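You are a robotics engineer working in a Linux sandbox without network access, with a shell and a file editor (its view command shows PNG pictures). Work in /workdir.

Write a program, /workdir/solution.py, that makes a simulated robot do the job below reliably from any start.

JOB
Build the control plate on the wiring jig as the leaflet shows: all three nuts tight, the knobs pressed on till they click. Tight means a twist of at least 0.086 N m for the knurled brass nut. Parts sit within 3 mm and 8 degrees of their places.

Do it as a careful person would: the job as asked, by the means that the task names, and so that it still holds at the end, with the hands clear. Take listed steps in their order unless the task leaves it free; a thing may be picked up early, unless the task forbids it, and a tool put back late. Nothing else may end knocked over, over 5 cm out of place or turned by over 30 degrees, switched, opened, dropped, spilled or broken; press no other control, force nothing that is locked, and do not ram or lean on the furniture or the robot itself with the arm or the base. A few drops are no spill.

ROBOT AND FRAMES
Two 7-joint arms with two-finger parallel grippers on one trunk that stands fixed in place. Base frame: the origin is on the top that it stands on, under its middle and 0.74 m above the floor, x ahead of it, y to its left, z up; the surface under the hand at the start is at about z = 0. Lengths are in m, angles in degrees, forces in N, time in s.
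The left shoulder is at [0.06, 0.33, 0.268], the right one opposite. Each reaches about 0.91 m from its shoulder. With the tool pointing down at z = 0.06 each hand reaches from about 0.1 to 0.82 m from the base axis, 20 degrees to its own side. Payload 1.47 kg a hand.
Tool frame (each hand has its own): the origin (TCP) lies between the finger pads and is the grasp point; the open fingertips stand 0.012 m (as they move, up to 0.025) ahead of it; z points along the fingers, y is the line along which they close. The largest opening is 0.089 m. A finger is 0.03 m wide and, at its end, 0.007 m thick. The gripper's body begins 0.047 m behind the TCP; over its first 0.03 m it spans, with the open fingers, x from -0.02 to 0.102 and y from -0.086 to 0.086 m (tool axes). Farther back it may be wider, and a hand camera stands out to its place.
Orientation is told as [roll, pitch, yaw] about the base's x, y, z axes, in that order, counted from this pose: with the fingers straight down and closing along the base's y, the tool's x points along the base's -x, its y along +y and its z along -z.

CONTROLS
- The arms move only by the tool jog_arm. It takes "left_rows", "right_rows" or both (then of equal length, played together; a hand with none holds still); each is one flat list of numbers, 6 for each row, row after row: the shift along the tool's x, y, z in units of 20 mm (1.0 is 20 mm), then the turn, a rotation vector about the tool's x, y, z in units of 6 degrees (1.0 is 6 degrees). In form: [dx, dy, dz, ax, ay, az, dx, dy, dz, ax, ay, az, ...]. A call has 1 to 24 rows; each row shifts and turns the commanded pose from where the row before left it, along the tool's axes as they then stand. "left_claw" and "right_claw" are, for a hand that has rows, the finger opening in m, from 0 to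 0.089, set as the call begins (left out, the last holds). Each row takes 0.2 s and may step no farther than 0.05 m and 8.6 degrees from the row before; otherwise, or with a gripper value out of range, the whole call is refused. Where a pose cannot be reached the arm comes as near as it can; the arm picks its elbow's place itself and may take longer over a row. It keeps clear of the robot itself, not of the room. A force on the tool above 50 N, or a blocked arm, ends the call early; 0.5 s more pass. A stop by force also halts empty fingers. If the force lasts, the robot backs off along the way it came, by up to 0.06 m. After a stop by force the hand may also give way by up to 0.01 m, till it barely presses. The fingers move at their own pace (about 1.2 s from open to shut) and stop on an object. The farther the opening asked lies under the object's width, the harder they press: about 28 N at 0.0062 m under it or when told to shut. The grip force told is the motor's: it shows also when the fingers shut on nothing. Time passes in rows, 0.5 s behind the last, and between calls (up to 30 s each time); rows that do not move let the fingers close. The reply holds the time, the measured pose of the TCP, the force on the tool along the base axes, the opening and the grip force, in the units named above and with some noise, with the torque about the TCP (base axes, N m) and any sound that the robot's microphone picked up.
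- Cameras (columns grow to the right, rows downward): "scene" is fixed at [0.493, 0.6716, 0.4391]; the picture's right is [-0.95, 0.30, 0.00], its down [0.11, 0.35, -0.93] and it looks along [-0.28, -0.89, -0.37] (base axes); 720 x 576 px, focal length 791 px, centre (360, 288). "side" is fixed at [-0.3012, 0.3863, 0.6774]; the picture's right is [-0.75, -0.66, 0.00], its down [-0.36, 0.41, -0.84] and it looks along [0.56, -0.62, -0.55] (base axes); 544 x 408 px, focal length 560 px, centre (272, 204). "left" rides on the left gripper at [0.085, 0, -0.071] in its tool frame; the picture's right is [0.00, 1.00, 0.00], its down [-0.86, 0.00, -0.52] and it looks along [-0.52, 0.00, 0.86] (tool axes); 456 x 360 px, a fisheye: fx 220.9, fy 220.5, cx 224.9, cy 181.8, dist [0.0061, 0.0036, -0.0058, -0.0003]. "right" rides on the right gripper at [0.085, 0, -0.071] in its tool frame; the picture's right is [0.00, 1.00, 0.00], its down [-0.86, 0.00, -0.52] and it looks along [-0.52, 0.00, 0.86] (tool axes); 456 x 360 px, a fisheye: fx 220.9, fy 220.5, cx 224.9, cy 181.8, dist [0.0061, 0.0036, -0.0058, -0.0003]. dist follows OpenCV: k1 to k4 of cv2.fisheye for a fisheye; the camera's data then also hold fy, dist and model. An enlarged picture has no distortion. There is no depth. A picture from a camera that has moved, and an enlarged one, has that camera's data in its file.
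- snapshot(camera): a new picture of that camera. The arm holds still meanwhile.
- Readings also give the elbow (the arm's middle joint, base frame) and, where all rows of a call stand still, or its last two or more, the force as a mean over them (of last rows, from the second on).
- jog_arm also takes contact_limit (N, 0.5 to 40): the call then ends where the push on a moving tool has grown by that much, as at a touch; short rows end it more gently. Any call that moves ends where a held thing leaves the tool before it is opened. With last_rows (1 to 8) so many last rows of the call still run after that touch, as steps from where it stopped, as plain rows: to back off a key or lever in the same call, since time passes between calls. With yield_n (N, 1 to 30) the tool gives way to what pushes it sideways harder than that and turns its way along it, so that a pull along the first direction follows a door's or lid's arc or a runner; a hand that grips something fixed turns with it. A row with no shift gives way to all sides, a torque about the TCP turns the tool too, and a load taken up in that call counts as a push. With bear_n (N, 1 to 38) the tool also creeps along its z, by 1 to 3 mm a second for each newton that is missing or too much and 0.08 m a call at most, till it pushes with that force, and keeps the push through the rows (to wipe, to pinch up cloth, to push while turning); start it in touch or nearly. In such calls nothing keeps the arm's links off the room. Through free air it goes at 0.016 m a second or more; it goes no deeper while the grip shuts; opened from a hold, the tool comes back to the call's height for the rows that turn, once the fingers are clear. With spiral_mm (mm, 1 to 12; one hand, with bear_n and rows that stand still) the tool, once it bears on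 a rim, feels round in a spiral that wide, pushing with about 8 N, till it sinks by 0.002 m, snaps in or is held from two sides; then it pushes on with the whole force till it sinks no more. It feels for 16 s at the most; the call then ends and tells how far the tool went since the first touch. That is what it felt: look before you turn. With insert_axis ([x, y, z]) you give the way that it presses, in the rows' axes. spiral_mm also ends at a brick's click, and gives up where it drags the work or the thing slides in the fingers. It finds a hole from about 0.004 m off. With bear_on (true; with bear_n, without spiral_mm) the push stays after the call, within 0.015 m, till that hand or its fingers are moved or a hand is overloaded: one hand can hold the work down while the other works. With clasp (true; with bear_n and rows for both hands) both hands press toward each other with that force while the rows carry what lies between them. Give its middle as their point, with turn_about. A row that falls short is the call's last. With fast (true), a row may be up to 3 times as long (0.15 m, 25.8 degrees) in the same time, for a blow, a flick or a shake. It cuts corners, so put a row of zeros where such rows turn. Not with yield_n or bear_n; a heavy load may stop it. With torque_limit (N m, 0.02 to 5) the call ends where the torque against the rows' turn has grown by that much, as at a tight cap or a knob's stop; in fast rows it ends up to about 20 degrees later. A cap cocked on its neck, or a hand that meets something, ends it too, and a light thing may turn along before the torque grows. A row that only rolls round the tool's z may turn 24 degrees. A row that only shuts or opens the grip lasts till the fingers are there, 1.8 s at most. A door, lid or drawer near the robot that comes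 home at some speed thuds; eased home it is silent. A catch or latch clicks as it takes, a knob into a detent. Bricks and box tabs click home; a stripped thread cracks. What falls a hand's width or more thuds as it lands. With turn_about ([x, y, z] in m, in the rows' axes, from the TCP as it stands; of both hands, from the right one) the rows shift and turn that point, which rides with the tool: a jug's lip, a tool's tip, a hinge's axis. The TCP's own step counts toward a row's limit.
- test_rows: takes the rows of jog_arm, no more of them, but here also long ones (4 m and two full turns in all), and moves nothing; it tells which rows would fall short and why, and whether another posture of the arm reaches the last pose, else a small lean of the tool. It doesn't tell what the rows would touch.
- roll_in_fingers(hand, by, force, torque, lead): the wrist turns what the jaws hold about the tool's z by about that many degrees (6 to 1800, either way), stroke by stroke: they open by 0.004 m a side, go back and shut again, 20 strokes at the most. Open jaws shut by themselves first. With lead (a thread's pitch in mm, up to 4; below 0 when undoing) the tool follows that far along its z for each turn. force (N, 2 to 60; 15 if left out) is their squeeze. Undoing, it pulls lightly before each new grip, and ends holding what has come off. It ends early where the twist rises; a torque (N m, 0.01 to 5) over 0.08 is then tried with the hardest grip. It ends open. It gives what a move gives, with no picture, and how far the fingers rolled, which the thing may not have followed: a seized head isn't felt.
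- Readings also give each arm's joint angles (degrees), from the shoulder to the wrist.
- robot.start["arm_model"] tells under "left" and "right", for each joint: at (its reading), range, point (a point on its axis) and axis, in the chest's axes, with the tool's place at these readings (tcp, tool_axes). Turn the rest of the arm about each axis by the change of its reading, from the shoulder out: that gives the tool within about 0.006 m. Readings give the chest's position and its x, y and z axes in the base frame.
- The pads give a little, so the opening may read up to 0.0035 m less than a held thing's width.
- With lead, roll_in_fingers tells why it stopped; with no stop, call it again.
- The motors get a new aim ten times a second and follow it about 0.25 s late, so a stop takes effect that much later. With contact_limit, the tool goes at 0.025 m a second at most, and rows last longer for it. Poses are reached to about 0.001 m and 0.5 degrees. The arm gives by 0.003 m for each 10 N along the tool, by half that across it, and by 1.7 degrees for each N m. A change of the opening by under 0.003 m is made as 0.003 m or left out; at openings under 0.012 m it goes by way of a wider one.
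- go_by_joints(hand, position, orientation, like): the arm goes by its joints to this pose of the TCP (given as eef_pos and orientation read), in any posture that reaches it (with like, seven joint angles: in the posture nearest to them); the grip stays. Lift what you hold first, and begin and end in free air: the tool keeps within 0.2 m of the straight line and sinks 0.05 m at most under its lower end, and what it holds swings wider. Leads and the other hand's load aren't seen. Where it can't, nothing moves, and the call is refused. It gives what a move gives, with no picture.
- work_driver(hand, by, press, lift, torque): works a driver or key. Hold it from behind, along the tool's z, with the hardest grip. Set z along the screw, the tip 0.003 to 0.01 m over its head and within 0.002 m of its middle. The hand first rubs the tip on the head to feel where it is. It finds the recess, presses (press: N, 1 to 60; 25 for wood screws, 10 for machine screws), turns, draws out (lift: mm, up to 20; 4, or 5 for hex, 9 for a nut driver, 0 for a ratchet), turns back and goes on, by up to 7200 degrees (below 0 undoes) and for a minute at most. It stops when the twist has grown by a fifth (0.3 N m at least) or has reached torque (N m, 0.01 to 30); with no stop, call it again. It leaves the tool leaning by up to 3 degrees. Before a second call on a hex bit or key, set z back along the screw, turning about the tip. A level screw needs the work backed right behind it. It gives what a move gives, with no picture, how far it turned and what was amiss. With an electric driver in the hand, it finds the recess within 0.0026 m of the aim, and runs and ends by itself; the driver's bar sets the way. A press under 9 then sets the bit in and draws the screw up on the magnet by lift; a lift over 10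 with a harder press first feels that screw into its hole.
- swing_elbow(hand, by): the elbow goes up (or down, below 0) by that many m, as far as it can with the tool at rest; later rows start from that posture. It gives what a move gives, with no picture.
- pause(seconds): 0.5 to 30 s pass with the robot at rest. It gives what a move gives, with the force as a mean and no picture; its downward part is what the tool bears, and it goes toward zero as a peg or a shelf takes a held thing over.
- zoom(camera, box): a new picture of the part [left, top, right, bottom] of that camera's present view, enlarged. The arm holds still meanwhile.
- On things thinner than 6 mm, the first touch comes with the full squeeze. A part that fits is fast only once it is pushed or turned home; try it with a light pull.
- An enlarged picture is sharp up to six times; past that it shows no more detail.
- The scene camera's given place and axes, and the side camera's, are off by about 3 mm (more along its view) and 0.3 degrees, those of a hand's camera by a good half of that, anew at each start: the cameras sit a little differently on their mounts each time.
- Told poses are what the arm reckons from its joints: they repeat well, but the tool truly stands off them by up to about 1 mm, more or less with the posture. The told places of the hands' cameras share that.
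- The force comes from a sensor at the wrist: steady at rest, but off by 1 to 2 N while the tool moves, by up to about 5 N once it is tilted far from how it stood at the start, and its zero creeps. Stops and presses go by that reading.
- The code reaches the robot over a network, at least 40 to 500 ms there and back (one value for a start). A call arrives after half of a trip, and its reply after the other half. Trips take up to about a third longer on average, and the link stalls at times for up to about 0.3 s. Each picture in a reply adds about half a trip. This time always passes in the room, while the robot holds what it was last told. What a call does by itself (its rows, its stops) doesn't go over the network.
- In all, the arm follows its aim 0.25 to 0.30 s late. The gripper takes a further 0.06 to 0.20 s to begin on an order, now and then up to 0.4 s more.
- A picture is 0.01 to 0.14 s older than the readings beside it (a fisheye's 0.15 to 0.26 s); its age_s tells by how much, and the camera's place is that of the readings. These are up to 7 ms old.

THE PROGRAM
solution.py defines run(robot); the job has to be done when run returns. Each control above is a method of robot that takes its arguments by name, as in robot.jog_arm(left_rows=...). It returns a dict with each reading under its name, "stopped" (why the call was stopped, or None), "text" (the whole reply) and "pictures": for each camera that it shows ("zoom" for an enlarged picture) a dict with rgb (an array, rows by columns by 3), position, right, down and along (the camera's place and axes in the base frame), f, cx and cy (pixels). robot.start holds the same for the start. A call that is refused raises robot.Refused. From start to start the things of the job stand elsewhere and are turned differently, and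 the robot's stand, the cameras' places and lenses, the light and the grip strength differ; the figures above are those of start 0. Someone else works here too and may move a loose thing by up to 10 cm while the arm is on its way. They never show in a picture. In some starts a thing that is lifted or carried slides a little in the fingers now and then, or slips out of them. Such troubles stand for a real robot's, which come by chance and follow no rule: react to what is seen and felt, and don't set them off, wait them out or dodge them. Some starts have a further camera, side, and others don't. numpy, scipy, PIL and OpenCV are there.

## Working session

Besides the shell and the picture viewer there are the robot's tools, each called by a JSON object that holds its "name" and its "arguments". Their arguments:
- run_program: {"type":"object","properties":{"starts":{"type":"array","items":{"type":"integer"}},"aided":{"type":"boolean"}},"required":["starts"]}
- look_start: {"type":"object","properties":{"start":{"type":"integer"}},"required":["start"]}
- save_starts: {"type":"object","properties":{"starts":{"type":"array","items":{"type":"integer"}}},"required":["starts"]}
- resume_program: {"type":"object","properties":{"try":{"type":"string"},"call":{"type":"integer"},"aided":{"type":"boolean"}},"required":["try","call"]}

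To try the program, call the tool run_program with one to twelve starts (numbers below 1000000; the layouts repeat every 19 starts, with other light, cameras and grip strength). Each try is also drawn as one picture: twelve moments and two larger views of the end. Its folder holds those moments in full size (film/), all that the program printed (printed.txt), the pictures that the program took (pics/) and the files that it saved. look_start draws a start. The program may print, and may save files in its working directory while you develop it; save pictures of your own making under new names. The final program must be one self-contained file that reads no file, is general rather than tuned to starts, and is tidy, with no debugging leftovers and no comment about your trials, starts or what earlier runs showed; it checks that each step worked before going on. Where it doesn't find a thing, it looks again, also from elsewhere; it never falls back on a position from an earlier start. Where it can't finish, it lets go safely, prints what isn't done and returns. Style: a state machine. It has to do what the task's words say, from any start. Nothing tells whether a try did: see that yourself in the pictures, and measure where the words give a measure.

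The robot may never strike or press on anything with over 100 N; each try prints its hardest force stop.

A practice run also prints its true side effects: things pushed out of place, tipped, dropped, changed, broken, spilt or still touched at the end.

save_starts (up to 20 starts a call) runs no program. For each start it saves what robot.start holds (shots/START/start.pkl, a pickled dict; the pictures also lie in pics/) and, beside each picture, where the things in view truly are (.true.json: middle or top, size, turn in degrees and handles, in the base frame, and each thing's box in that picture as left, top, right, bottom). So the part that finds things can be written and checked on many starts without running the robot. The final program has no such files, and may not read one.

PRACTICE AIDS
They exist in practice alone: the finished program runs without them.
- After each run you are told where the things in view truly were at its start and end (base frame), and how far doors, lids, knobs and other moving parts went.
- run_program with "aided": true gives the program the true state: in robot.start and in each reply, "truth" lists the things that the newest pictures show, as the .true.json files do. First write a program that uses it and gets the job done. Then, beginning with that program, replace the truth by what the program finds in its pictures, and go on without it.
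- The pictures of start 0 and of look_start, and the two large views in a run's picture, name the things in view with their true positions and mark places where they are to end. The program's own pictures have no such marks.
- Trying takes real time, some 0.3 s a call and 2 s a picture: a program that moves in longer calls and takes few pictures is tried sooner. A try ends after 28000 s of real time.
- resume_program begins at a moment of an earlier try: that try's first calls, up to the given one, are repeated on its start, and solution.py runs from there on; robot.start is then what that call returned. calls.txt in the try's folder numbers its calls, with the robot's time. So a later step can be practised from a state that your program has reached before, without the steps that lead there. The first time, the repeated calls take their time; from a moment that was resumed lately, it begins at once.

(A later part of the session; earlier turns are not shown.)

```bash
cd /workdir; cat src/70_job.py
```

```text
# ------------------------------------------------------------------ the job

TIGHT = 0.13                    # N m; the job asks for 0.086 at least
PATIENCE = 30                   # how many troubles are put up with


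class Job:
    """The state machine: each state is a method that returns the next one, or None at the end."""

    def __init__(self, robot):
        readings = dict(robot.start)
        self.robot = robot
        self.left, self.right = Arm(robot, "left", readings), Arm(robot, "right", readings)
        self.arm, self.bench = self.left, Bench()       # the other arm is parked
        self.thing = self.grasp = self.held = self.slot = self.last_survey = None
        self.tight, self.clicked = set(), set()
        self.surveys = self.troubles = 0
        self.calibrated = self.straight = False

    def run(self, state=None):
        state = state or self.prepare
        while state is not None:
            try:
                log(f"--- {state.__name__} t={self.left.readings['clock']:.0f} {self.arm.read('joint angles').round().astype(int)[[2, 4, 5]]}") #D
                if state.__name__ in ("choose", "recover"): snap.save(globals(), self, state.__name__) #D
                state = state()
            except (Trouble, self.robot.Refused) as trouble:
                print(f"Trouble in {state.__name__}: {trouble}")
                log(f"TROUBLE in {state.__name__}: {trouble}") #D
                self.troubles += 1
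                state = self.recover if self.troubles < PATIENCE else self.give_up if state != self.give_up else None
        print("Not done: " + "; ".join(self.missing()) if self.missing() else "The control plate is built.")

    def missing(self):
        fitted = self.bench.fitted
        counts = (("pots not in the jig", 3 - len(fitted["pot"])), ("plate not on the pots", 1 - len(fitted["plate"])),
                  ("nuts not tight", 3 - len(self.tight)), ("knobs not clicked", 3 - len(self.clicked)))
        return [f"{count} {what}" for what, count in counts if count]

    # Helpers that the states share.

    def go(self, goal, opening=None, lowest=TRAVEL_HEIGHT):
        """Takes the working hand over everything to the goal."""
        way = find_way(self.arm, self.bench, goal, lowest=lowest)
        if way is None:
            raise Trouble(f"the {self.arm.name} hand has no way to {goal.p.round()}")
        self.arm.move(*way, opening=opening)

    def change_arms(self):
        arm = self.arm
        self.go(hub_pose(arm, 250, arm.winding(arm.pose)))
        park(arm)
        self.arm = self.right if arm is self.left else self.left
        self.arm.move(aside(self.arm), hub_pose(self.arm, 250, 180), opening=0)

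    def over_slot(self, height, yaw):
        if self.held is not None: drop_test(self, height, yaw) #D
        self.go(Pose(at_height(self.bench.pocket(self.slot, 0), height), yaw), lowest=height)

    def check_hold(self):
        """Skewed jaws may turn a part square as they shut, so its width is known only within limits."""
        widths = (span(self.thing, self.grasp.pose.yaw), KINDS[self.thing.kind].width)
        if not (self.arm.squeezing and min(widths) - 3 < self.arm.opening < max(widths) + 3):
            raise Trouble(f"the fingers do not hold the {self.thing.kind}: they are {self.arm.opening:.1f} mm apart")

    def pick_up(self, height):
        """Shuts the fingers on the part, which draws it to their middle, and lifts it slowly."""
        arm, thing, kind = self.arm, self.thing, KINDS[self.thing.kind]
        arm.grip(max(min(span(thing, self.grasp.pose.yaw), kind.width) - 10, 0))
        log(f"width {arm.opening:.1f}") #D
        self.check_hold()
        self.held = arm.in_hand(thing.body)
        self.held.p[1] -= self.held.point([0, 0, kind.grip_z])[1]
        arm.move(arm.pose.shifted(height * UP), step=3)

    def let_go(self):
        """Opens the fingers a little and lifts them off the part."""
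        self.held = None
        self.arm.grip(self.arm.opening + 9)
        self.arm.rise(20)

    def see_held(self, also):
        """Looks how the part sits in the fingers; the picture takes in these points as well.

        Returns the picture and the part, or None for a part that has slid too far to be fitted as it is.
        """
        arm, kind = self.arm, KINDS[self.thing.kind]
        picture = arm.look(np.r_[arm.in_room(self.held).point(corners(*kind.extent)), also])
        self.check_hold()
        expected = arm.in_room(self.held)
        body, score = find_in_hand(picture, expected, kind)
        log(f"held {arm.in_hand(body).p} moved {(body.p - expected.p) @ arm.R} lean {body.lean:.1f} yaw {body.yaw:.1f} s{score:.2f}") #D
        show(picture, "held", body) #D
        if score < 0.4:
            return picture, None
        self.held = arm.in_hand(body)
        leeway = 1 + 0.4 * self.thing.regrips
        slid = kind.shape is not PLATE and abs((body.p - expected.p) @ arm.R[:, 0]) > 1.8 * leeway
        return picture, None if slid or body.lean > 3.5 * leeway else body

    def lower(self, pose, start, end, seat, force, spiral):
        """Lowers the held part along the pose's upright line, from one height of its bottom to another.

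        Where it is held up above the height of its seat, it feels around for the hole.  Returns the height reached.
        """
        arm = self.arm
        arm.settle(pose.shifted((start - (pose.p + pose.R @ self.held.p)[2]) * UP))
        touched = arm.feel((end - start) * UP)
        log(f"  lowered to {arm.in_room(self.held).p[2]:.1f} touch {touched} off {(arm.p - pose.p)[:2]}") #D
        if touched and arm.in_room(self.held).p[2] > seat:
            arm.bear(force, spiral_mm=spiral)
            log(f"  spiral to {arm.in_room(self.held).p[2]:.1f} off {(arm.p - pose.p)[:2]} {arm.readings['stopped']}") #D
        return arm.in_room(self.held).p[2]

    def centre(self, kind, slot):
        """Shuts the fingers on a fitted pot or the plate right at its place, which slides it there."""
        arm, width = self.arm, KINDS[kind].width
        tips = PLATE_DOWN + (1.5 if kind == "pot" else -1.5)
        pose = Pose(at_height(self.bench.jig.point([0.2, PITCH * slot, 0]), tips + tip_ahead(width)), self.bench.jig.yaw - 90)
        self.go(pose.at_height(TRAVEL_HEIGHT))
        arm.move(pose.shifted(26 * UP), opening=width + 16)
        arm.feel(-18 * UP)
        arm.settle(pose.shifted(8 * UP))
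        if not arm.feel(-8 * UP):
            arm.grip(width - 3)
            arm.settle(pose)
            arm.grip(width + 9)
        arm.rise(25)

    def seated(self, kind, slot):
        """Looks from above whether a part of this kind sits at its place, and notes that down."""
        arm, bench = self.arm, self.bench
        yaw = bench.jig.yaw - 90 if kind == "plate" else arm.pose.yaw
        self.go(Pose(at_height(bench.pocket(slot, 0), TRAVEL_HEIGHT), yaw))
        if arm.opening < KINDS[kind].width + 7:
            arm.grip(KINDS[kind].width + 10)
        picture = arm.look(bench.place(kind, slot).point(1.15 * corners(*KINDS[kind].extent)))
        body = bench.find_seated(kind, slot, picture)
        if body is not None:
            bench.fitted[kind][slot] = body
        elif kind != "plate" or not bench.fitted["nut"]:
            bench.fitted[kind].pop(slot, None)
        return body is not None

    def true_up(self, kind, slot):
        """Sees to it that a pot, or the plate with its pots, has not crept toward the pockets' slots."""
        bench = self.bench
        for attempt in range(4):
            if not self.seated(kind, slot):
                raise Trouble(f"the {kind} is not at its place")
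            body, place = bench.fitted[kind][slot], bench.place(kind, slot)
            ends = (-PITCH, PITCH) if kind == "plate" else (0,)
            if attempt == 3 or max(apart(body.point([0, y, 0]), place.point([0, y, 0])) for y in ends) < 1.1 + 0.3 * attempt:
                return
            self.centre(kind, slot)

    # The states.

    def prepare(self):
        park(self.right)
        return self.survey

    def survey(self):
        """Photographs the table patch by patch; every other time, from other places."""
        if self.arm is not self.left:
            self.change_arms()
        arm, tiles = self.arm, []
        self.surveys += 1
        for middle, pose in survey_poses(self.surveys % 2 == 0):
            if not tiles and self.bench.jig is not None:
                self.go(hub_pose(arm, 250, 50))
                arm.raise_elbow()
            arm.move(pose, opening=0)
            tiles.append((middle, arm.look(middle + corners(TILE, TILE, 0, 20))))
        self.last_survey = Survey(tiles)
        return self.take_stock if self.calibrated else self.calibrate

    def calibrate(self):
        """Finds the jig and, by looking at it from all sides, how the left camera sits on its mount."""
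        arm, pictures = self.arm, []
        jig, score = self.last_survey.flat_shape(JIG, JIG_TOP, range(160, 201, 2))
        if score < 0.55:
            raise Trouble("the jig is not in sight")
        self.bench.jig = jig
        heading = bearing(jig.p - arm.shoulder)
        for winding, height in ((55, 200), (55, 85), (145, 85), (235, 85), (325, 85), (145, 200)):
            arm.move(Pose(at_height(jig.p, height), heading + winding), opening=89)
            pictures.append(arm.look(jig.point(corners(30, 70 if height < 100 else 105, 0, 0))))
        jig = fit(pictures, jig, [3, 3, 0.5, 0.1, 0.1, 2], reach=5, mount_doubt=np.array([2, 2, 2, 0.2, 0.2, 0.2]))
        log(f"jig {jig.p} {jig.yaw:.1f} s{score:.2f}", [round(picture.support(jig), 2) for picture in pictures], arm.mount[:3], np.degrees(arm.mount[3:])) #D
        if np.median([picture.support(jig) for picture in pictures]) < 0.45:
            arm.mount = np.zeros(6)
            raise Trouble("the pictures of the jig do not agree")
        self.bench.jig, self.calibrated = jig, True
        return self.take_stock

    def take_stock(self):
        self.bench.take_in(self.last_survey)
        log_bench(self.bench) #D
        if self.surveys > 1: truth(self, self.bench.due() or "none") #D
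        return self.choose

    def choose(self):
        """Takes up the next step in the leaflet's order."""
        bench = self.bench
        kind = bench.due()
        unfinished = [(self.tighten, slot) for slot in bench.fitted["nut"] if slot not in self.tight]
        unfinished += [(self.press, slot) for slot in bench.fitted["knob"] if slot not in self.clicked]
        if self.arm is not self.left:
            self.change_arms()
        if unfinished:
            state, self.slot = unfinished[0]
            return state
        if kind in ("knob", None) and not self.straight:
            return self.straighten
        if kind is None:
            return self.retire
        self.slot = next(slot for slot in SLOTS if slot not in bench.fitted[kind])
        parts = bench.candidates(kind)
        if not parts:
            raise Trouble(f"no {kind} is in sight")
        self.thing = min(parts, key=lambda part: grasp_cost(part, self.left, bench) + apart(part.middle, bench.jig.p) / 40)
        return self.approach

    def approach(self):
        """Brings a hand over the part, and looks again till the planned grasp holds good."""
        bench = self.bench
        for attempt in range(5):
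            self.grasp, way = choose_grasp(self.thing, self.arm, bench)
            if way is None and self.arm is self.left and self.thing.kind != "plate":
                self.change_arms()
                self.grasp, way = choose_grasp(self.thing, self.arm, bench)
            if way is None:
                bench.spoilt.clear()
                raise Trouble(f"there is no way to take the {self.thing.kind} at {self.thing.middle.round()}")
            log(f"grasp {self.arm.name} {self.thing.kind} {self.grasp.pose.p} yaw {self.grasp.pose.yaw:.0f} tilt {self.grasp.pose.tilt} open {self.grasp.opening} cost {self.grasp.cost:.1f}") #D
            if attempt and np.linalg.norm(self.arm.p - way[-1].p) < 15 and Rotation.from_matrix(self.arm.R.T @ way[-1].R).magnitude() < 0.3:
                return self.take
            self.arm.move(*way, opening=self.grasp.opening)
            truth(self, self.thing.kind, self.thing.middle) #D
            if not bench.look_again(self.thing, self.arm):
                bench.sought.append(self.thing)
                raise Trouble(f"the {self.thing.kind} is not at {self.thing.middle.round()}")
        raise Trouble(f"the looks at the {self.thing.kind} do not agree")

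    def take(self):
        """Feels down to the grasp, shuts the fingers and lifts the part.

        The fingertips come to rest on a pot's face, and on the ground where they must get as low as they can.
        """
        arm, thing, pose = self.arm, self.thing, self.grasp.pose
        straight = pose.tilt == 0 and thing.posture == "upright"
        lands = straight and (thing.kind == "pot" or thing.kind == "plate" and thing.floor != REST_TOP)
        lands |= thing.kind == "nut" and thing.posture != "lying" and pose.tilt != 0
        self.bench.spoilt.append(pose)
        arm.move(pose.shifted(HOVER * UP), opening=self.grasp.opening)
        arm.feel(-(HOVER - 6) * UP, step=4)
        if arm.p[2] < pose.p[2] + 8:
            arm.settle(pose.shifted(6 * UP), within=0.5)
            arm.feel(-(6 + 3 * lands) * UP)
        log(f"at grasp off {arm.p - pose.p}") #D
        if arm.p[2] > pose.p[2] + 2.2:
            raise Trouble(f"the fingers met something {arm.p[2] - pose.p[2]:.0f} mm above the grasp")
        self.bench.loose.remove(thing)
        self.pick_up(12)
        self.bench.spoilt.clear()
        ready = arm is self.left and straight and thing.kind == self.bench.due()
        return getattr(self, f"fit_{thing.kind}") if ready else self.set_down

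    def set_down(self):
        """Puts the held part on a free place, from where the left hand can take it well."""
        arm, thing = self.arm, self.thing
        way, floor = choose_place(thing, self.held, self.grasp.then_tilt, arm, self.left, self.bench)
        arm.move(*way)
        touched = arm.feel(-(LANDING + 3) * UP, limit=2.5)
        thing.body, thing.floor = comes_to_rest(thing.kind, arm.in_room(self.held), floor), floor
        log(f"set down at {arm.in_room(self.held).p} lean {arm.in_room(self.held).lean:.0f} touch {touched}") #D
        thing.regrips += 1
        self.bench.loose.append(thing)
        self.let_go()
        self.thing = None
        return self.choose

    def fit_pot(self):
        arm, bench = self.arm, self.bench
        pocket = bench.pocket(self.slot, JIG_TOP)
        self.over_slot(94, arm.pose.yaw + bench.jig.yaw - arm.in_room(self.held).yaw)
        picture, pot = self.see_held(pocket + corners(24, 24, 0, 0))
        if pot is None:
            return self.set_down
        jig = fit([picture], bench.jig, [1, 1, 0, 0, 0, 0.2], others=[pot] + bench.built())
        pose = Pose.placing(self.held.p, pocket + jig.p - bench.jig.p, arm.pose.yaw + wrap(jig.yaw - pot.yaw))
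        if self.lower(pose, JIG_TOP + 3, POCKET_FLOOR - 4, seat=POCKET_FLOOR + 2.5, force=8, spiral=3) > POCKET_FLOOR + 3:
            raise Trouble("the pot does not go into its pocket")
        self.let_go()
        self.true_up("pot", self.slot)
        return self.choose

    def fit_plate(self):
        arm, bench = self.arm, self.bench
        self.over_slot(84, bench.jig.yaw - 90)
        _, plate = self.see_held(bench.jig.point(corners(20, 60, 0, 0)))
        if plate is None:
            return self.set_down
        stems = np.array([bench.fitted["pot"][slot].point([0, 0, BUSHING_TOP]) for slot in (-1, 0, 1)])
        yaw = arm.pose.yaw + wrap(bearing(stems[2] - stems[0]) - 90 - plate.yaw, 180)
        pose = Pose.placing(self.held.p, stems.mean(0), yaw)
        if (self.lower(pose, 52, 40, seat=43, force=4, spiral=3) > 43
                or self.lower(pose, 40, PLATE_DOWN - 4, seat=PLATE_DOWN + 2.5, force=4, spiral=2) > PLATE_DOWN + 3):
            raise Trouble("the plate does not go down over the pots")
        self.let_go()
        self.true_up("plate", 0)
        return self.choose

    def fit_nut(self):
        """Once the nut is over the shaft it may catch on the thread, so it is never lifted from there."""
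        arm, bench = self.arm, self.bench
        self.over_slot(86, bench.jig.yaw - 90)
        picture, nut = self.see_held(bench.pocket(self.slot, 0) + corners(12, 12, 28, 48))
        if nut is None:
            return self.set_down
        stem = bench.find_stem(STEM, self.slot, picture, [nut])
        pose = Pose.placing(self.held.p, stem.p, arm.pose.yaw)
        arm.settle(pose.shifted((51 - stem.p[2]) * UP))
        if arm.feel(-10 * UP):
            raise Trouble("the nut does not pass over the shaft")
        bench.fitted["nut"][self.slot] = Body(NUT, at_height(stem.p, NUT_LANDED))
        self.lower(pose, 41, NUT_LANDED - 4, seat=NUT_LANDED + 1.2, force=4, spiral=2)
        self.let_go()
        return self.choose

    def tighten(self):
        """Turns a nut down its thread, stroke by stroke, till the twist has risen twice over."""
        arm, bench, width, stops = self.arm, self.bench, KINDS["nut"].width, 0
        pose = Pose(bench.pocket(self.slot, NUT_DOWN + 2 + TIP), rolling_yaw(bench))
        self.over_slot(TRAVEL_HEIGHT, pose.yaw)
        if not self.seated("nut", self.slot):
            raise Trouble("the nut is not on its stem")
        arm.move(pose.shifted(18 * UP), opening=width + 11)
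        if arm.feel(-15 * UP):
            raise Trouble("the fingers do not pass around the nut")
        arm.settle(pose)
        for _ in range(17):
            arm.grip(width - 10)
            log(f"   grip {arm.opening:.1f} F {arm.read('force')} T {1000 * arm.read('ft_torque')} off {arm.p - pose.p}") #D
            if abs(arm.opening - width) > 3:
                raise Trouble("the fingers do not hold the nut")
            stroke, step = (48, 3) if stops else (STROKE, 24)
            stops = stops + 1 if arm.twist(stroke, step, torque_limit=TIGHT) else 0
            arm.grip(width + 11)
            if stops == 2:
                break
            arm.twist(arm.pose.yaw - pose.yaw, 24)
            if np.linalg.norm(arm.p - pose.p) > 1.2:
                arm.settle(pose)
        arm.rise(20)
        if not (self.seated("nut", self.slot) and bench.fitted["nut"][self.slot].p[2] < NUT_DOWN + 2.2):
            raise Trouble("the nut did not go down its thread")
        if stops < 2:
            return self.take_off
        self.tight.add(self.slot)
        return self.choose

    def take_off(self):
        """A nut that spins freely at the bottom of its stem is upside down: it has to come off and be turned over."""
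        arm = self.arm
        self.thing = Thing("nut", upside_down(self.bench.fitted["nut"].pop(self.slot)), NUT_DOWN)
        self.grasp = Grasp(Pose(self.bench.pocket(self.slot, NUT_DOWN + 1.5 + TIP), arm.pose.yaw), 0, 0, 0)
        arm.settle(self.grasp.pose.shifted(12 * UP))
        arm.feel(-12 * UP)
        self.pick_up(30)
        return self.set_down

    def straighten(self):
        self.straight = True
        self.true_up("plate", 0)
        return self.choose

    def fit_knob(self):
        arm, bench = self.arm, self.bench
        self.over_slot(96, bench.jig.yaw - 90)
        picture, knob = self.see_held(bench.pocket(self.slot, 0) + corners(12, 12, 28, 48))
        if knob is None:
            return self.set_down
        stem = bench.find_stem(STEM_WITH_NUT, self.slot, picture, [knob])
        arm.heard.clear()
        if self.lower(Pose.placing(self.held.p, stem.p, arm.pose.yaw), 51, KNOB_DOWN - 3, seat=42, force=5, spiral=2.5) > 43.5:
            raise Trouble("the knob does not go onto the shaft")
        self.let_go()
        if not self.seated("knob", self.slot):
            raise Trouble("the knob is not on the shaft")
        return self.choose

    def press(self):
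        """Presses the knob with the shut fingertips, harder and harder, till it clicks."""
        arm, knob = self.arm, self.bench.fitted["knob"][self.slot]
        pose = Pose(at_height(knob.p, KNOB_LANDED + KNOB_HEIGHT + tip_ahead(0)), self.bench.jig.yaw - 90)

        def snapped():
            return any("snap" in sound for sound in arm.heard)

        self.go(pose.shifted(20 * UP), opening=0)
        arm.settle(pose.shifted(6 * UP), within=0.6)
        if not arm.feel(-11 * UP):
            self.bench.fitted["knob"].pop(self.slot)
            raise Trouble("the fingertips missed the knob")
        was_down = arm.p[2] < pose.p[2] - 0.8 * (KNOB_LANDED - KNOB_DOWN)
        log(f"knob top {arm.p[2] - tip_ahead(0):.1f} {arm.heard}") #D
        arm.push([*range(8, 40, 4), 40, 40, 40], snapped)
        arm.rise(22)
        if not (self.seated("knob", self.slot) and (snapped() or was_down)):
            raise Trouble("the knob did not click")
        arm.heard.clear()
        self.clicked.add(self.slot)
        self.straight = len(self.clicked) < 3
        return self.choose

    def retire(self):
        self.go(hub_pose(self.arm, 250, 120))

    def recover(self):
        """Gets the hand free, sees whether the part has reached its place anyhow, and looks at the table anew."""
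        arm = self.arm
        arm.resync()
        if self.thing is not None and self.thing.kind == "nut" and self.slot in self.bench.fitted["nut"]:
            self.held = None
        if self.held is not None and arm.squeezing:
            arm.rise(max(0, 85 - arm.p[2]))
            return self.set_down
        self.held = None
        if arm.squeezing:
            arm.grip(arm.opening + 8)
        arm.rise(max(0, TRAVEL_HEIGHT - arm.p[2]))
        if self.calibrated and arm is self.left:
            for kind, slot in self.bench.doubtful():
                self.seated(kind, slot)
        return self.survey

    def give_up(self):
        """Lays down what the hand holds, right where it is, and lifts the hand clear."""
        arm = self.arm
        arm.resync()
        if arm.squeezing:
            if self.held is not None:
                arm.feel(-arm.p[2] * UP)
            arm.grip(arm.opening + 9)
        arm.rise(100)


def run(robot):
    Job(robot).run()
```

```bash
cd /workdir; cat dev/lg.py; cat exp/drops.py; ls runs | tail -15; python3 dev/lg.py 030_start10 0 9999 | grep -v "twist\|grip \|pushed" | cut -c1-190 | head -230
```

```text
"""lg.py RUN from_t to_t : compact log"""
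import sys,glob,re
f=glob.glob(f'/workdir/runs/{sys.argv[1]}/log.txt')[0]; a=float(sys.argv[2]); b=float(sys.argv[3]) if len(sys.argv)>3 else 1e9
t=0; out=[]
for l in open(f):
    l=re.sub(r'\s+',' ',l.strip()).replace('[ ','[').replace(' ]',']')
    m=re.match(r'--- (\w+) t=(\d+)',l)
    if m: t=int(m[2]); l=f'<{m[1]} {t}>'
    if not a<=t<=b or l.startswith(('<choose','boards')): continue
    if l.startswith('[v') and out: out[-1]+=' '+l
    elif out and out[-1].endswith('>'): out[-1]+=' '+l
    else: out.append(l)
print('\n'.join(x[:230] for x in out))


DROPS.update(pot=0.5, plate=0.4, nut=0.5, knob=0.5)
025_start8
026_start11
027_start11
028_start11
029_start11
030_start10
030_start13
030_start14
030_start16
030_start18
030_start2
030_start3
030_start4
030_start6
030_start7
<prepare 0> <survey 7> <calibrate 40> jig [304.2 -70.7 21.8] 179.9 s0.92 [0.91, 0.93, 0.84, 0.77, 0.89, 0.88] [-1. 0.9 -3.7] [-0. 0.1 0.]
<take_stock 68> plate upright [410.1 -36. 15.2] yaw -5 floor 14.1 s0.92
knob upright [449.9 -215.1 9.] yaw 0 floor 0.0 s0.72
knob upright [417.3 -346. 9.] yaw 0 floor 0.0 s0.74
knob upright [248.2 20. 9.] yaw 0 floor 0.0 s0.87
pot upright [328. 169.6 7.] yaw -156 floor 0.0 s0.71
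pot upright [192. -87.7 7.] yaw -64 floor 0.0 s0.75
pot upright [359.7 99.7 7.] yaw -17 floor 0.0 s0.69
nut upright [364.1 -274.3 17.] yaw 0 floor 14.0 s0.92
nut upright [263.7 -276.2 17.] yaw 0 floor 14.0 s0.94
nut upright [314.6 -275.1 17.] yaw 0 floor 14.0 s0.89
<approach 68> grasp left pot [192. -87.7 38.9] yaw 120 tilt 0 open 19.0 cost 0.2
truth control pot [0.194, -0.091, 0.017] 27.0 tilt 0
truth control pot [0.194, -0.091, 0.017] 27.0 tilt 0
look pot upright [190.9 -87.5 7.] moved [-1.1 0.1 0.] yaw -63 floor 0.0 s0.84 [v001]
grasp left pot [190.9 -87.5 38.9] yaw 120 tilt 0 open 19.0 cost 0.0
<take 79> at grasp off [0.3 -0.8 0.2]
width 8.8
<fit_pot 89> DROP ('pot', 0) at [237.6 -80.6 94.] row 8/20
TROUBLE in fit_pot: test drop
<recover 94> seated? pot 0 off [-0.8 -1.1 0.] lean 0.6 yaw -1.6 s0.30 [v002]
seated? pot -1 off [-0.8 -1.2 0.] lean 0.6 yaw -1.2 s0.33 [v003]
seated? pot 1 off [-0.4 -1.3 0.] lean 0.4 yaw 2.0 s0.30 [v004]
<survey 106> <take_stock 143> plate upright [410. -36.1 15.2] yaw -5 floor 14.1 s0.92
knob upright [449.5 -215.1 9.] yaw 0 floor 0.0 s0.67
knob upright [417.3 -345.9 9.] yaw 0 floor 0.0 s0.76
knob lying [248.1 20.4 9.4] yaw 43 floor 0.0 s0.60
pot upright [201.7 -59.9 7.] yaw 136 floor 0.0 s0.69
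pot upright [359.7 99.9 7.] yaw -17 floor 0.0 s0.71
pot upright [328. 169.7 7.] yaw -157 floor 0.0 s0.73
nut upright [263.5 -275.4 17.] yaw 0 floor 14.0 s0.92
nut upright [364. -273.6 17.] yaw 0 floor 14.0 s0.94
nut upright [314.4 -274.3 17.] yaw 0 floor 14.0 s0.92
truth control pot [0.198, -0.056, 0.017] -134.0 tilt 0
truth control pot [0.323, 0.169, 0.017] -66.0 tilt 0
truth control pot [0.365, 0.1, 0.017] 73.0 tilt 0
truth control pot [0.198, -0.056, 0.017] -134.0 tilt 0
truth control pot [0.323, 0.169, 0.017] -66.0 tilt 0
truth control pot [0.365, 0.1, 0.017] 73.0 tilt 0
<approach 143> grasp left pot [201.7 -59.9 38.9] yaw 0 tilt 0 open 19.0 cost 0.4
truth control pot [0.198, -0.056, 0.017] -134.0 tilt 0
truth control pot [0.198, -0.056, 0.017] -134.0 tilt 0
look pot upright [201. -59.9 7.] moved [-0.6 0. -0.] yaw 136 floor 0.0 s0.81 [v005]
grasp left pot [201. -59.9 38.9] yaw 0 tilt 0 open 19.0 cost 0.4
<take 153> at grasp off [0.2 -0.5 0.1]
width 8.3
<fit_pot 163> held [-0.6 -0. 39.2] moved [-0.8 0. -0.] lean 1.8 yaw 178.9 s0.77 [v006]
lowered to 13.4 touch True off [0.7 -0.1]
seated? pot 0 off [-0.1 -0.3 -0.1] lean 0.4 yaw -0.7 s0.75 [v007]
<approach 176> grasp left pot [359.7 99.9 38.9] yaw 165 tilt 0 open 19.0 cost 0.3
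truth control pot [0.365, 0.1, 0.017] 73.0 tilt 0
truth control pot [0.365, 0.1, 0.017] 73.0 tilt 0
look pot upright [359.1 100.3 7.] moved [-0.5 0.3 0.] yaw -17 floor 0.0 s0.76 [v008]
grasp left pot [359.1 100.3 38.9] yaw 165 tilt 0 open 19.0 cost 0.0
<take 183> at grasp off [-0. -0.5 0.2]
width 8.8
<fit_pot 197> held [0.5 -0. 39.1] moved [0.6 -0.1 -0.] lean 1.2 yaw 179.6 s0.78 [v009]
lowered to 13.7 touch True off [-0.2 0.1]
seated? pot -1 off [-0.4 0.2 -0.] lean 0.4 yaw -0.3 s0.74 [v010]
<approach 218> grasp left pot [328. 169.7 38.9] yaw 45 tilt 0 open 19.0 cost 0.2
truth control pot [0.323, 0.169, 0.017] -66.0 tilt 0
truth control pot [0.323, 0.169, 0.017] -66.0 tilt 0
look pot upright [327.7 170.6 7.] moved [-0.3 0.9 -0.] yaw -156 floor 0.0 s0.82 [v011]
grasp left pot [327.7 170.6 38.9] yaw 45 tilt 0 open 19.0 cost 0.2
<take 223> at grasp off [0.3 -0.1 0.3]
width 8.8
<fit_pot 233> DROP ('pot', 1) at [307.1 -79.9 94.] row 8/11
TROUBLE in fit_pot: test drop
<recover 238> seated? pot 0 off [-0.4 0.8 -0.] lean 0.2 yaw -0.6 s0.79 [v012]
seated? pot -1 off [-0.3 0.8 -0.] lean 0.3 yaw -0.9 s0.74 [v013]
seated? pot 1 off [-1.4 -0.9 0.] lean 0.5 yaw 2.2 s0.32 [v014]
<survey 250> <take_stock 286> plate upright [411.9 -35.9 15.2] yaw -4 floor 14.1 s0.93
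knob upright [449.8 -214.9 9.] yaw 0 floor 0.0 s0.72
knob upright [417.2 -345.8 9.] yaw 0 floor 0.0 s0.74
knob upright [248.2 20. 9.] yaw 0 floor 0.0 s0.87
pot upright [366.5 -97.1 7.] yaw 119 floor 0.0 s0.69
nut upright [364.3 -274.1 17.] yaw 0 floor 14.0 s0.94
nut upright [263.9 -276. 17.] yaw 0 floor 14.0 s0.93
nut upright [314.8 -275. 17.] yaw 0 floor 14.0 s0.90
truth control pot [0.299, -0.069, 0.03] -90.0 tilt 0
truth control pot [0.364, -0.092, 0.017] -151.0 tilt 0
truth control pot [0.299, -0.025, 0.03] -88.0 tilt 0
truth control pot [0.299, -0.069, 0.03] -90.0 tilt 0
truth control pot [0.364, -0.092, 0.017] -151.0 tilt 0
truth control pot [0.299, -0.025, 0.03] -88.0 tilt 0
<approach 286> grasp left pot [366.5 -97.1 38.9] yaw 15 tilt 0 open 19.0 cost 4.8
truth control pot [0.364, -0.092, 0.017] -151.0 tilt 0
truth control pot [0.364, -0.092, 0.017] -151.0 tilt 0
look pot upright [366.4 -96.8 7.] moved [-0. 0.3 -0.] yaw 119 floor 0.0 s0.84 [v015]
grasp left pot [366.4 -96.8 38.9] yaw 15 tilt 0 open 19.0 cost 4.7
<take 295> at grasp off [0.8 -1.1 0.4]
width 8.3
<fit_pot 306> held [0. 0.6 39.1] moved [-0.2 0.5 -0.] lean 0.3 yaw 180.0 s0.89 [v016]
lowered to 13.1 touch True off [0.3 -0.4]
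seated? pot 1 off [0.5 -0. -0.] lean 0.2 yaw -1.2 s0.80 [v017]
<approach 322> grasp left plate [411.9 -35.9 37.5] yaw 86 tilt 0 open 44.0 cost 0.0
truth control plate [0.412, -0.035, 0.015] -94.0 tilt 0
truth plate rest [0.413, -0.035, 0.007] -93.0 tilt 0
truth control plate [0.412, -0.035, 0.015] -94.0 tilt 0
truth plate rest [0.413, -0.035, 0.007] -93.0 tilt 0
look plate upright [411.2 -35.5 15.2] moved [-0.7 0.4 -0.] yaw -4 floor 14.1 s0.80 [v018]
grasp left plate [411.2 -35.5 37.5] yaw 86 tilt 0 open 44.0 cost 0.0
<take 326> at grasp off [-0.2 0.6 0.2]
width 33.5
<fit_plate 339> move stopped in row 6 (left hand): the held thing left the tool; the commanded pose is now the measured one [306.2 -71.1 84.2] [306.2 -71.1 84.2] 0
TROUBLE in fit_plate: the left arm was stopped: stopped in row 6 (left hand): the held thing left the tool; the commanded pose is now the measured one
<recover 340> seated? pot 0 off [-0.6 0.9 -0.1] lean 0.4 yaw 0.1 s0.83 [v019]
seated? pot -1 off [-0.7 1. -0.1] lean 0.1 yaw 1.7 s0.84 [v020]
seated? pot 1 off [0.6 0.2 -0.1] lean 0.5 yaw -0.6 s0.83 [v021]
seated? plate 0 off [-0.2 -3.7 0.] lean 0.1 yaw -6.5 s0.17 [v022]
<survey 355> <take_stock 392> plate upright [397.6 -58.1 15.2] yaw 13 floor 14.1 s0.87
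knob upright [450. -214.9 9.] yaw 0 floor 0.0 s0.70
knob upright [417.8 -345.8 9.] yaw 0 floor 0.0 s0.76
knob upright [248.2 19.7 9.] yaw 0 floor 0.0 s0.60
knob lying [533.5 290.8 9.4] yaw -132 floor 0.0 s0.34
nut upright [263.5 -275.1 17.] yaw 0 floor 14.0 s0.91
nut upright [364.2 -273.4 17.] yaw 0 floor 14.0 s0.94
nut upright [314.4 -274. 17.] yaw 0 floor 14.0 s0.94
truth control plate [0.399, -0.055, 0.001] -76.0 tilt 180
truth plate rest [0.475, -0.054, 0.007] -85.0 tilt 0
truth control plate leaflet [0.598, -0.019, 0.133] -86.0 tilt 0
truth control plate [0.399, -0.055, 0.001] -76.0 tilt 180
truth plate rest [0.475, -0.054, 0.007] -85.0 tilt 0
truth control plate leaflet [0.598, -0.019, 0.133] -86.0 tilt 0
<approach 392> grasp left plate [397.6 -58.1 37.5] yaw 103 tilt 0 open 44.0 cost 0.2
truth control plate [0.399, -0.055, 0.001] -76.0 tilt 180
truth control plate [0.399, -0.055, 0.001] -76.0 tilt 180
look plate upright [398.6 -55.3 2.7] moved [1. 2.8 -12.6] yaw 13 floor 0.0 s0.82 [v023]
grasp left plate [398.6 -55.3 26.1] yaw 103 tilt 0 open 44.0 cost 0.0
<take 403> at grasp off [-0.3 -0.1 -2.4]
width 33.5
<fit_plate 414> held [-0.2 0.7 24.3] moved [0.2 0.6 1.1] lean 3.1 yaw 0.1 s0.87 [v024]
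lowered to 40.2 touch False off [0.1 -0.2]
lowered to 27.6 touch True off [0.5 -0.4]
seated? plate 0 off [-0. 0.6 0.1] lean 0.6 yaw 0.9 s0.81 [v025]
<approach 436> grasp left nut [314.4 -274. 40.6] yaw 75 tilt 0 open 26.4 cost 5.4
truth knurled brass nut [0.264, -0.273, 0.024] 91.0 tilt 0
truth knurled brass nut [0.314, -0.271, 0.024] 91.0 tilt 0
truth knurled brass nut [0.364, -0.27, 0.024] 91.0 tilt 0
truth knurled brass nut [0.264, -0.273, 0.024] 91.0 tilt 0
truth knurled brass nut [0.314, -0.271, 0.024] 91.0 tilt 0
truth knurled brass nut [0.364, -0.27, 0.024] 91.0 tilt 0
look nut upright [313.5 -272.1 24.] moved [-0.9 1.9 7.] yaw 0 floor 21.0 s0.91 [v026]
grasp left nut [313.5 -272.1 47.6] yaw 75 tilt 0 open 26.4 cost 0.0
<take 442> at grasp off [-0. -0. -0.5]
width 16.9
<fit_nut 452> held [-0.1 0.6 26.2] moved [0. 0.6 -0.] lean 0.8 yaw 14.7 s0.96 [v027]
stem [-0.5 0.8 -0.] s0.82 [v028]
lowered to 33.8 touch True off [0.1 -0.3]
<tighten 472> shaft s0.86
seated? nut 0 off [-0.4 0.2 3.9] lean 0.0 yaw -179.9 s0.93 [v029]
shaft s0.80
seated? nut 0 off [-0.7 -0.9 -0.1] lean 0.0 yaw -179.9 s0.90 [v030]
<approach 569> grasp left nut [263.5 -275.1 40.6] yaw 210 tilt 0 open 26.4 cost 5.5
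truth knurled brass nut [0.264, -0.273, 0.024] 91.0 tilt 0
truth knurled brass nut [0.264, -0.273, 0.024] 91.0 tilt 0
look nut upright [263.6 -273.4 24.] moved [0.1 1.7 7.] yaw 0 floor 21.0 s0.92 [v031]
grasp left nut [263.6 -273.4 47.6] yaw 210 tilt 0 open 26.4 cost 0.0
<take 575> at grasp off [-0.3 0.1 -0.1]
width 16.9
<fit_nut 587> DROP ('nut', -1) at [297.4 -67. 86.] row 15/20
TROUBLE in fit_nut: test drop
<recover 594> shaft s0.21
seated? nut -1 off [-3.5 -3.5 9.2] lean 0.0 yaw -179.9 s0.36 [v032]
shaft s0.36
seated? nut 1 off [-3. -6.5 8.7] lean 0.0 yaw -179.9 s0.32 [v033]
<survey 602> <take_stock 639> knob upright [450. -215. 9.] yaw 0 floor 0.0 s0.72
knob upright [417.4 -346. 9.] yaw 0 floor 0.0 s0.74
knob upright [248.1 19.6 9.] yaw 0 floor 0.0 s0.85
nut upright [364.3 -274.2 17.] yaw 0 floor 14.0 s0.92
nut upright [293.8 -85. 31.8] yaw 0 floor 28.8346155911074 s0.51
nut upright [264.5 -273.1 17.] yaw 0 floor 14.0 s0.36
nut upright [313.8 -272.2 17.] yaw 0 floor 14.0 s0.35
truth knurled brass nut [0.294, -0.084, 0.033] -9.0 tilt 0
truth knurled brass nut [0.304, -0.071, 0.033] 106.0 tilt 0
truth knurled brass nut [0.364, -0.27, 0.024] 91.0 tilt 0
truth knurled brass nut [0.294, -0.084, 0.033] -9.0 tilt 0
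truth knurled brass nut [0.304, -0.071, 0.033] 106.0 tilt 0
truth knurled brass nut [0.364, -0.27, 0.024] 91.0 tilt 0
<approach 639> grasp left nut [293.8 -85. 55.5] yaw 60 tilt 0 open 26.4 cost 5.6
truth knurled brass nut [0.294, -0.084, 0.033] -9.0 tilt 0
truth knurled brass nut [0.304, -0.071, 0.033] 106.0 tilt 0
truth knurled brass nut [0.294, -0.084, 0.033] -9.0 tilt 0
truth knurled brass nut [0.304, -0.071, 0.033] 106.0 tilt 0
look nut upright [293.5 -83.9 31.8] moved [-0.3 1.1 -0.] yaw 0 floor 28.8346155911074 s0.82 [v034]
grasp left nut [293.5 -83.9 55.5] yaw 60 tilt 0 open 26.4 cost 5.5
<take 662> at grasp off [0. -0.1 0.2]
width 16.4
<fit_nut 672> held [-0.2 0.5 27.4] moved [0.3 0.6 -0.] lean 1.8 yaw 29.8 s0.96 [v035]
stem [-0.4 -0. -0.] s0.81 [v036]
lowered to 33.1 touch True off [0.2 0.7]
<tighten 690> shaft s0.88
seated? nut -1 off [-0.4 -0.6 4.2] lean 0.0 yaw -179.9 s0.98 [v037]
shaft s0.84
seated? nut -1 off [-1.6 -0.9 -0.1] lean 0.0 yaw -179.9 s0.90 [v038]
<approach 782> grasp left nut [364.3 -274.2 40.6] yaw 225 tilt 0 open 26.4 cost 5.4
truth knurled brass nut [0.364, -0.27, 0.024] 91.0 tilt 0
truth knurled brass nut [0.364, -0.27, 0.024] 91.0 tilt 0
look nut upright [363.6 -271.1 24.] moved [-0.8 3. 7.] yaw 0 floor 21.0 s0.89 [v039]
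grasp left nut [363.6 -271.1 47.6] yaw 225 tilt 0 open 26.4 cost 0.0
<take 787> at grasp off [0.2 -0.1 0.1]
width 16.9
<fit_nut 798> held [0.9 0.7 26.6] moved [1. 0.7 0.] lean 0.9 yaw -134.9 s0.95 [v040]
stem [-2.2 0.7 -0.] s0.82 [v041]
lowered to 34.1 touch True off [0.1 -0.2]
<tighten 822> shaft s0.87
seated? nut 1 off [-2.2 0.5 4.2] lean 0.0 yaw -179.9 s0.92 [v042]
shaft s0.82
seated? nut 1 off [-1.6 -0.8 -0.1] lean 0.0 yaw -179.9 s0.93 [v043]
<straighten 915> seated? plate 0 off [-1.6 0.1 0.] lean 0.6 yaw -1.2 s0.83 [v044]
seated? plate 0 off [-1.3 0.2 0.] lean 0.6 yaw 0.2 s0.84 [v045]
seated? plate 0 off [-0.9 0.1 0.1] lean 0.6 yaw -0.1 s0.82 [v046]
<approach 966> grasp left knob [244.1 19.6 30.] yaw 180 tilt 0 open 28.7 cost 1.2
truth black dome knob [0.248, 0.021, 0.009] -107.0 tilt 0
truth black dome knob [0.248, 0.021, 0.009] -107.0 tilt 0
look knob upright [247.5 20. 9.] moved [-0.5 0.4 0.] yaw 0 floor 0.0 s0.88 [v047]
grasp left knob [243.5 20. 30.] yaw 180 tilt 0 open 28.7 cost 1.0
<take 974> at grasp off [0.2 -0.3 0.1]
width 17.9
<fit_knob 985> held [4.6 0.5 30.] moved [0.5 0.4 -0.] lean 0.6 yaw -89.8 s0.88 [v048]
stem [-0.9 0.5 0.] s0.92 [v049]
lowered to 38.2 touch True off [0.5 -0.1]
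seated? knob 0 off [-0.8 0.7 0.1] lean 0.0 yaw 0.0 s0.88 [v050]
<press 1002> knob top 56.1 []
seated? knob 0 off [-0.8 -0. -0.] lean 0.0 yaw 0.0 s0.90 [v051]
<approach 1028> grasp left knob [450. -215. 30.] yaw 90 tilt 0 open 28.7 cost 0.0
truth black dome knob [0.45, -0.214, 0.009] -84.0 tilt 0
truth black dome knob [0.45, -0.214, 0.009] -84.0 tilt 0
look knob upright [449.1 -214.6 9.] moved [-0.9 0.4 0.] yaw 0 floor 0.0 s0.84 [v052]
grasp left knob [449.1 -214.6 30.] yaw 90 tilt 0 open 28.7 cost 0.0
```

```bash
cd /workdir; cat > dev/lg2.sh <<'E'
#!/bin/sh
# lg2.sh RUN FROM TO : log without routine lines
python3 dev/lg.py $1 $2 $3 | grep -v "^twist\|^grip \|pushed\|^shaft s\|^width\|^stem \|leaflet" | awk '!/^truth/{delete s; print; next} !s[$0]++' | cut -c1-200
E
chmod +x dev/lg2.sh; dev/lg2.sh 030_start18 60 9999 | grep -v "^knob up\|^nut up\|^plate up\|^seated" | head -120
```

```text
<take_stock 68> plate upright [386.5 -58.6 15.2] yaw 4 floor 14.1 s0.93
pot upright [271.8 193.6 7.] yaw -142 floor 0.0 s0.73
pot upright [322.9 57.3 7.] yaw 158 floor 0.0 s0.71
pot upright [439.9 166. 7.] yaw -7 floor 0.0 s0.72
<approach 68> grasp left pot [322.9 57.3 38.9] yaw 30 tilt 0 open 19.0 cost 0.6
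truth control pot [0.318, 0.058, 0.017] -112.0 tilt 0
look pot upright [322.4 57.8 7.] moved [-0.5 0.4 -0.] yaw 159 floor 0.0 s0.83 [v001]
grasp left pot [322.4 57.8 38.9] yaw 30 tilt 0 open 19.0 cost 0.4
<take 80> at grasp off [0.7 -0.3 -0.1]
<fit_pot 90> DROP ('pot', 0) at [313.8 -5.7 94.] row 3/7
TROUBLE in fit_pot: test drop
<recover 95> seated? pot 0 off [-0.9 -1.1 0.] lean 0.3 yaw -1.7 s0.30 [v002]
<survey 105> <take_stock 142> plate upright [386.4 -58.7 15.2] yaw 4 floor 14.1 s0.92
knob lying [531.7 295.1 9.4] yaw -162 floor 0.0 s0.38
pot upright [271.8 193.4 7.] yaw -142 floor 0.0 s0.75
pot upright [439.8 165.4 7.] yaw -5 floor 0.0 s0.74
pot lying [460.2 3.3 12.1] yaw -92 floor 0.0 s0.63
truth control pot [0.464, -0.007, 0.011] -3.0 tilt 90
truth control pot [0.267, 0.19, 0.017] -52.0 tilt 0
truth control pot [0.445, 0.164, 0.017] 84.0 tilt 0
<approach 142> grasp left pot [459.4 -19.8 32.4] yaw 88 tilt 0 open 19.0 cost 0.2
truth control pot [0.464, -0.007, 0.011] -3.0 tilt 90
look pot lying [459.3 3.4 12.1] moved [-0.8 0.1 -0.] yaw -92 floor 0.0 s0.75 [v005]
grasp left pot [458.4 -19.7 32.4] yaw 88 tilt 0 open 19.0 cost 0.0
<take 153> at grasp off [0.1 -0. -0.2]
<set_down 164> set down at [180.3 -76.6 4.6] lean 30 touch True
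<approach 172> grasp left pot [180.3 -80.1 38.9] yaw 90 tilt 0 open 19.0 cost 0.0
truth control pot [0.184, -0.073, 0.017] 87.0 tilt 0
look pot upright [179.4 -71.7 7.] moved [-0.9 8.3 -0.] yaw -3 floor 0.0 s0.84 [v006]
grasp left pot [179.4 -71.7 38.9] yaw 180 tilt 0 open 19.0 cost 0.2
truth control pot [0.184, -0.073, 0.017] 87.0 tilt 0
look pot upright [178.8 -72.5 7.] moved [-0.5 -0.8 0.] yaw -3 floor 0.0 s0.82 [v007]
grasp left pot [178.8 -72.5 38.9] yaw 180 tilt 0 open 19.0 cost 0.0
<take 184> at grasp off [0.1 0.2 -0.]
<fit_pot 194> move stopped in row 18 (left hand): the held thing left the tool; the commanded pose is now the measured one [251.8 -70.6 93.7] [251.8 -70.6 93.7] 0
TROUBLE in fit_pot: the left arm was stopped: stopped in row 18 (left hand): the held thing left the tool; the commanded pose is now the measured one
<recover 198> seated? pot 0 off [-0.3 -1.4 0.] lean 0.5 yaw -1.4 s0.31 [v008]
<survey 210> <take_stock 247> plate upright [386.5 -58.5 15.2] yaw 4 floor 14.1 s0.92
knob lying [540. 295.6 9.3] yaw 91 floor 0.0 s0.35
pot upright [255. -33.8 7.] yaw -8 floor 0.0 s0.66
pot upright [272. 193.4 7.] yaw -142 floor 0.0 s0.72
pot upright [440. 165.4 7.] yaw -5 floor 0.0 s0.70
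truth control pot [0.253, -0.04, 0.017] -2.0 tilt 0
truth control pot [0.267, 0.19, 0.017] -52.0 tilt 0
truth control pot [0.445, 0.164, 0.017] 84.0 tilt 0
<approach 247> grasp left pot [272. 193.4 38.9] yaw 45 tilt 0 open 19.0 cost 0.1
truth control pot [0.267, 0.19, 0.017] -52.0 tilt 0
look pot upright [270.9 193.8 7.] moved [-1.1 0.4 -0.] yaw -142 floor 0.0 s0.86 [v011]
grasp left pot [270.9 193.8 38.9] yaw 45 tilt 0 open 19.0 cost 0.1
<take 259> at grasp off [0.4 0. -0.1]
<fit_pot 271> held [0.3 0.5 38.8] moved [0. 0.4 -0.] lean 0.7 yaw 179.9 s0.82 [v012]
lowered to 13.1 touch True off [0.2 -0.1]
<approach 288> grasp left pot [250.2 -33.8 44.2] yaw 0 tilt 12 open 19.0 cost 11.4
truth control pot [0.253, -0.04, 0.017] -2.0 tilt 0
truth control pot [0.3, -0.07, 0.03] -90.0 tilt 0
look pot upright [254.2 -33.8 7.] moved [-0.8 0. 0.] yaw -92 floor 0.0 s0.81 [v014]
grasp left pot [249.4 -33.8 44.2] yaw 0 tilt 12 open 19.0 cost 11.4
<take 292> at grasp off [-0.2 -0.2 0.1]
<set_down 302> set down at [159.8 -80.8 -0.] lean 0 touch True
<approach 312> grasp left pot [159.8 -80.8 38.9] yaw 180 tilt 0 open 19.0 cost 0.2
truth control pot [0.164, -0.081, 0.017] 88.0 tilt 0
look pot upright [159. -80.5 7.] moved [-0.8 0.3 -0.] yaw -1 floor 0.0 s0.81 [v015]
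grasp left pot [159. -80.5 38.9] yaw 180 tilt 0 open 19.0 cost 0.0
<take 318> at grasp off [-0.4 -0.5 -0.]
<fit_pot 328> move stopped in row 7 (left hand): the held thing left the tool; the commanded pose is now the measured one [183. -71.5 93.7] [183. -71.5 93.7] 0
TROUBLE in fit_pot: the left arm was stopped: stopped in row 7 (left hand): the held thing left the tool; the commanded pose is now the measured one
<recover 330> seated? pot 0 off [-1.2 0.2 -0.] lean 0.3 yaw 0.1 s0.84 [v016]
<survey 342> <take_stock 382> plate upright [386.3 -58.7 15.2] yaw 4 floor 14.1 s0.92
pot upright [440. 165.4 7.] yaw -5 floor 0.0 s0.75
pot lying [93.8 -90.1 12.1] yaw 115 floor 0.0 s0.65
truth control pot [0.083, -0.085, 0.011] -152.0 tilt 90
truth control pot [0.3, -0.07, 0.03] -90.0 tilt 0
truth control pot [0.445, 0.164, 0.017] 84.0 tilt 0
<approach 382> grasp left pot [442.4 169.5 44.2] yaw 60 tilt -12 open 19.0 cost 11.2
truth control pot [0.445, 0.164, 0.017] 84.0 tilt 0
look pot upright [439.6 165.4 7.] moved [-0.3 0. -0.] yaw -6 floor 0.0 s0.80 [v019]
grasp left pot [442. 169.5 44.2] yaw 60 tilt -12 open 19.0 cost 11.2
<take 393> at grasp off [-0. 0.5 -0.8]
<set_down 408> set down at [180.8 -41.1 -0.3] lean 0 touch True
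<approach 418> grasp left pot [180.8 -41.1 38.9] yaw 210 tilt 0 open 19.0 cost 0.4
truth control pot [0.184, -0.038, 0.017] 144.0 tilt 0
look pot upright [180.4 -41.7 7.] moved [-0.4 -0.6 0.] yaw 54 floor 0.0 s0.81 [v020]
grasp left pot [180.4 -41.7 38.9] yaw 210 tilt 0 open 19.0 cost 0.2
<take 425> at grasp off [0.9 -0.9 -0.1]
<fit_pot 438> held [0.1 0.2 38.7] moved [0.5 0.2 -0.] lean 0.4 yaw 179.5 s0.82 [v021]
lowered to 13.1 touch True off [0.4 -0.2]
<approach 458> TROUBLE in approach: there is no way to take the pot at [94. -90. 12.]
<recover 477> <survey 478> <take_stock 533> plate upright [386.5 -58.6 15.2] yaw 4 floor 14.1 s0.92
pot lying [93.4 -90.3 12.1] yaw 116 floor 0.0 s0.65
truth control pot [0.083, -0.085, 0.011] -152.0 tilt 90
truth control pot [0.3, -0.07, 0.03] -90.0 tilt 0
truth control pot [0.3, -0.025, 0.03] -91.0 tilt 0
<approach 533> TROUBLE in approach: there is no way to take the pot at [93. -90. 12.]
<recover 555> <survey 556> <take_stock 610> plate upright [386.3 -58.7 15.2] yaw 4 floor 14.1 s0.92
pot lying [93.8 -90. 12.1] yaw 115 floor 0.0 s0.65
truth control pot [0.083, -0.085, 0.011] -152.0 tilt 90
truth control pot [0.3, -0.07, 0.03] -90.0 tilt 0
truth control pot [0.3, -0.025, 0.03] -91.0 tilt 0
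<approach 610> TROUBLE in approach: there is no way to take the pot at [94. -90. 12.]
<recover 632> <survey 633> <take_stock 687> plate upright [386.4 -58.6 15.2] yaw 4 floor 14.1 s0.92
pot lying [93.9 -90. 12.1] yaw 116 floor 0.0 s0.64
truth control pot [0.083, -0.085, 0.011] -152.0 tilt 90
truth control pot [0.3, -0.07, 0.03] -90.0 tilt 0
truth control pot [0.3, -0.025, 0.03] -91.0 tilt 0
<approach 687> TROUBLE in approach: there is no way to take the pot at [94. -90. 12.]
<recover 708> <survey 708> <take_stock 761> plate upright [386.4 -58.8 15.2] yaw 4 floor 14.1 s0.92
pot lying [93.4 -90.4 12.1] yaw 116 floor 0.0 s0.64
truth control pot [0.083, -0.085, 0.011] -152.0 tilt 90
truth control pot [0.3, -0.07, 0.03] -90.0 tilt 0
truth control pot [0.3, -0.025, 0.03] -91.0 tilt 0
<approach 761> TROUBLE in approach: there is no way to take the pot at [93. -90. 12.]
<recover 782> <survey 783> <take_stock 836> plate upright [386.4 -58.5 15.2] yaw 4 floor 14.1 s0.92
pot lying [93.7 -90. 12.1] yaw 115 floor 0.0 s0.65
truth control pot [0.083, -0.085, 0.011] -152.0 tilt 90
truth control pot [0.3, -0.07, 0.03] -90.0 tilt 0
truth control pot [0.3, -0.025, 0.03] -91.0 tilt 0
<approach 836> TROUBLE in approach: there is no way to take the pot at [94. -90. 12.]
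<recover 858> <survey 859> <take_stock 912> plate upright [386.4 -58.8 15.2] yaw 4 floor 14.1 s0.92
knob lying [531.9 295.6 9.4] yaw -137 floor 0.0 s0.34
pot lying [94. -90.2 12.1] yaw 115 floor 0.0 s0.61
```

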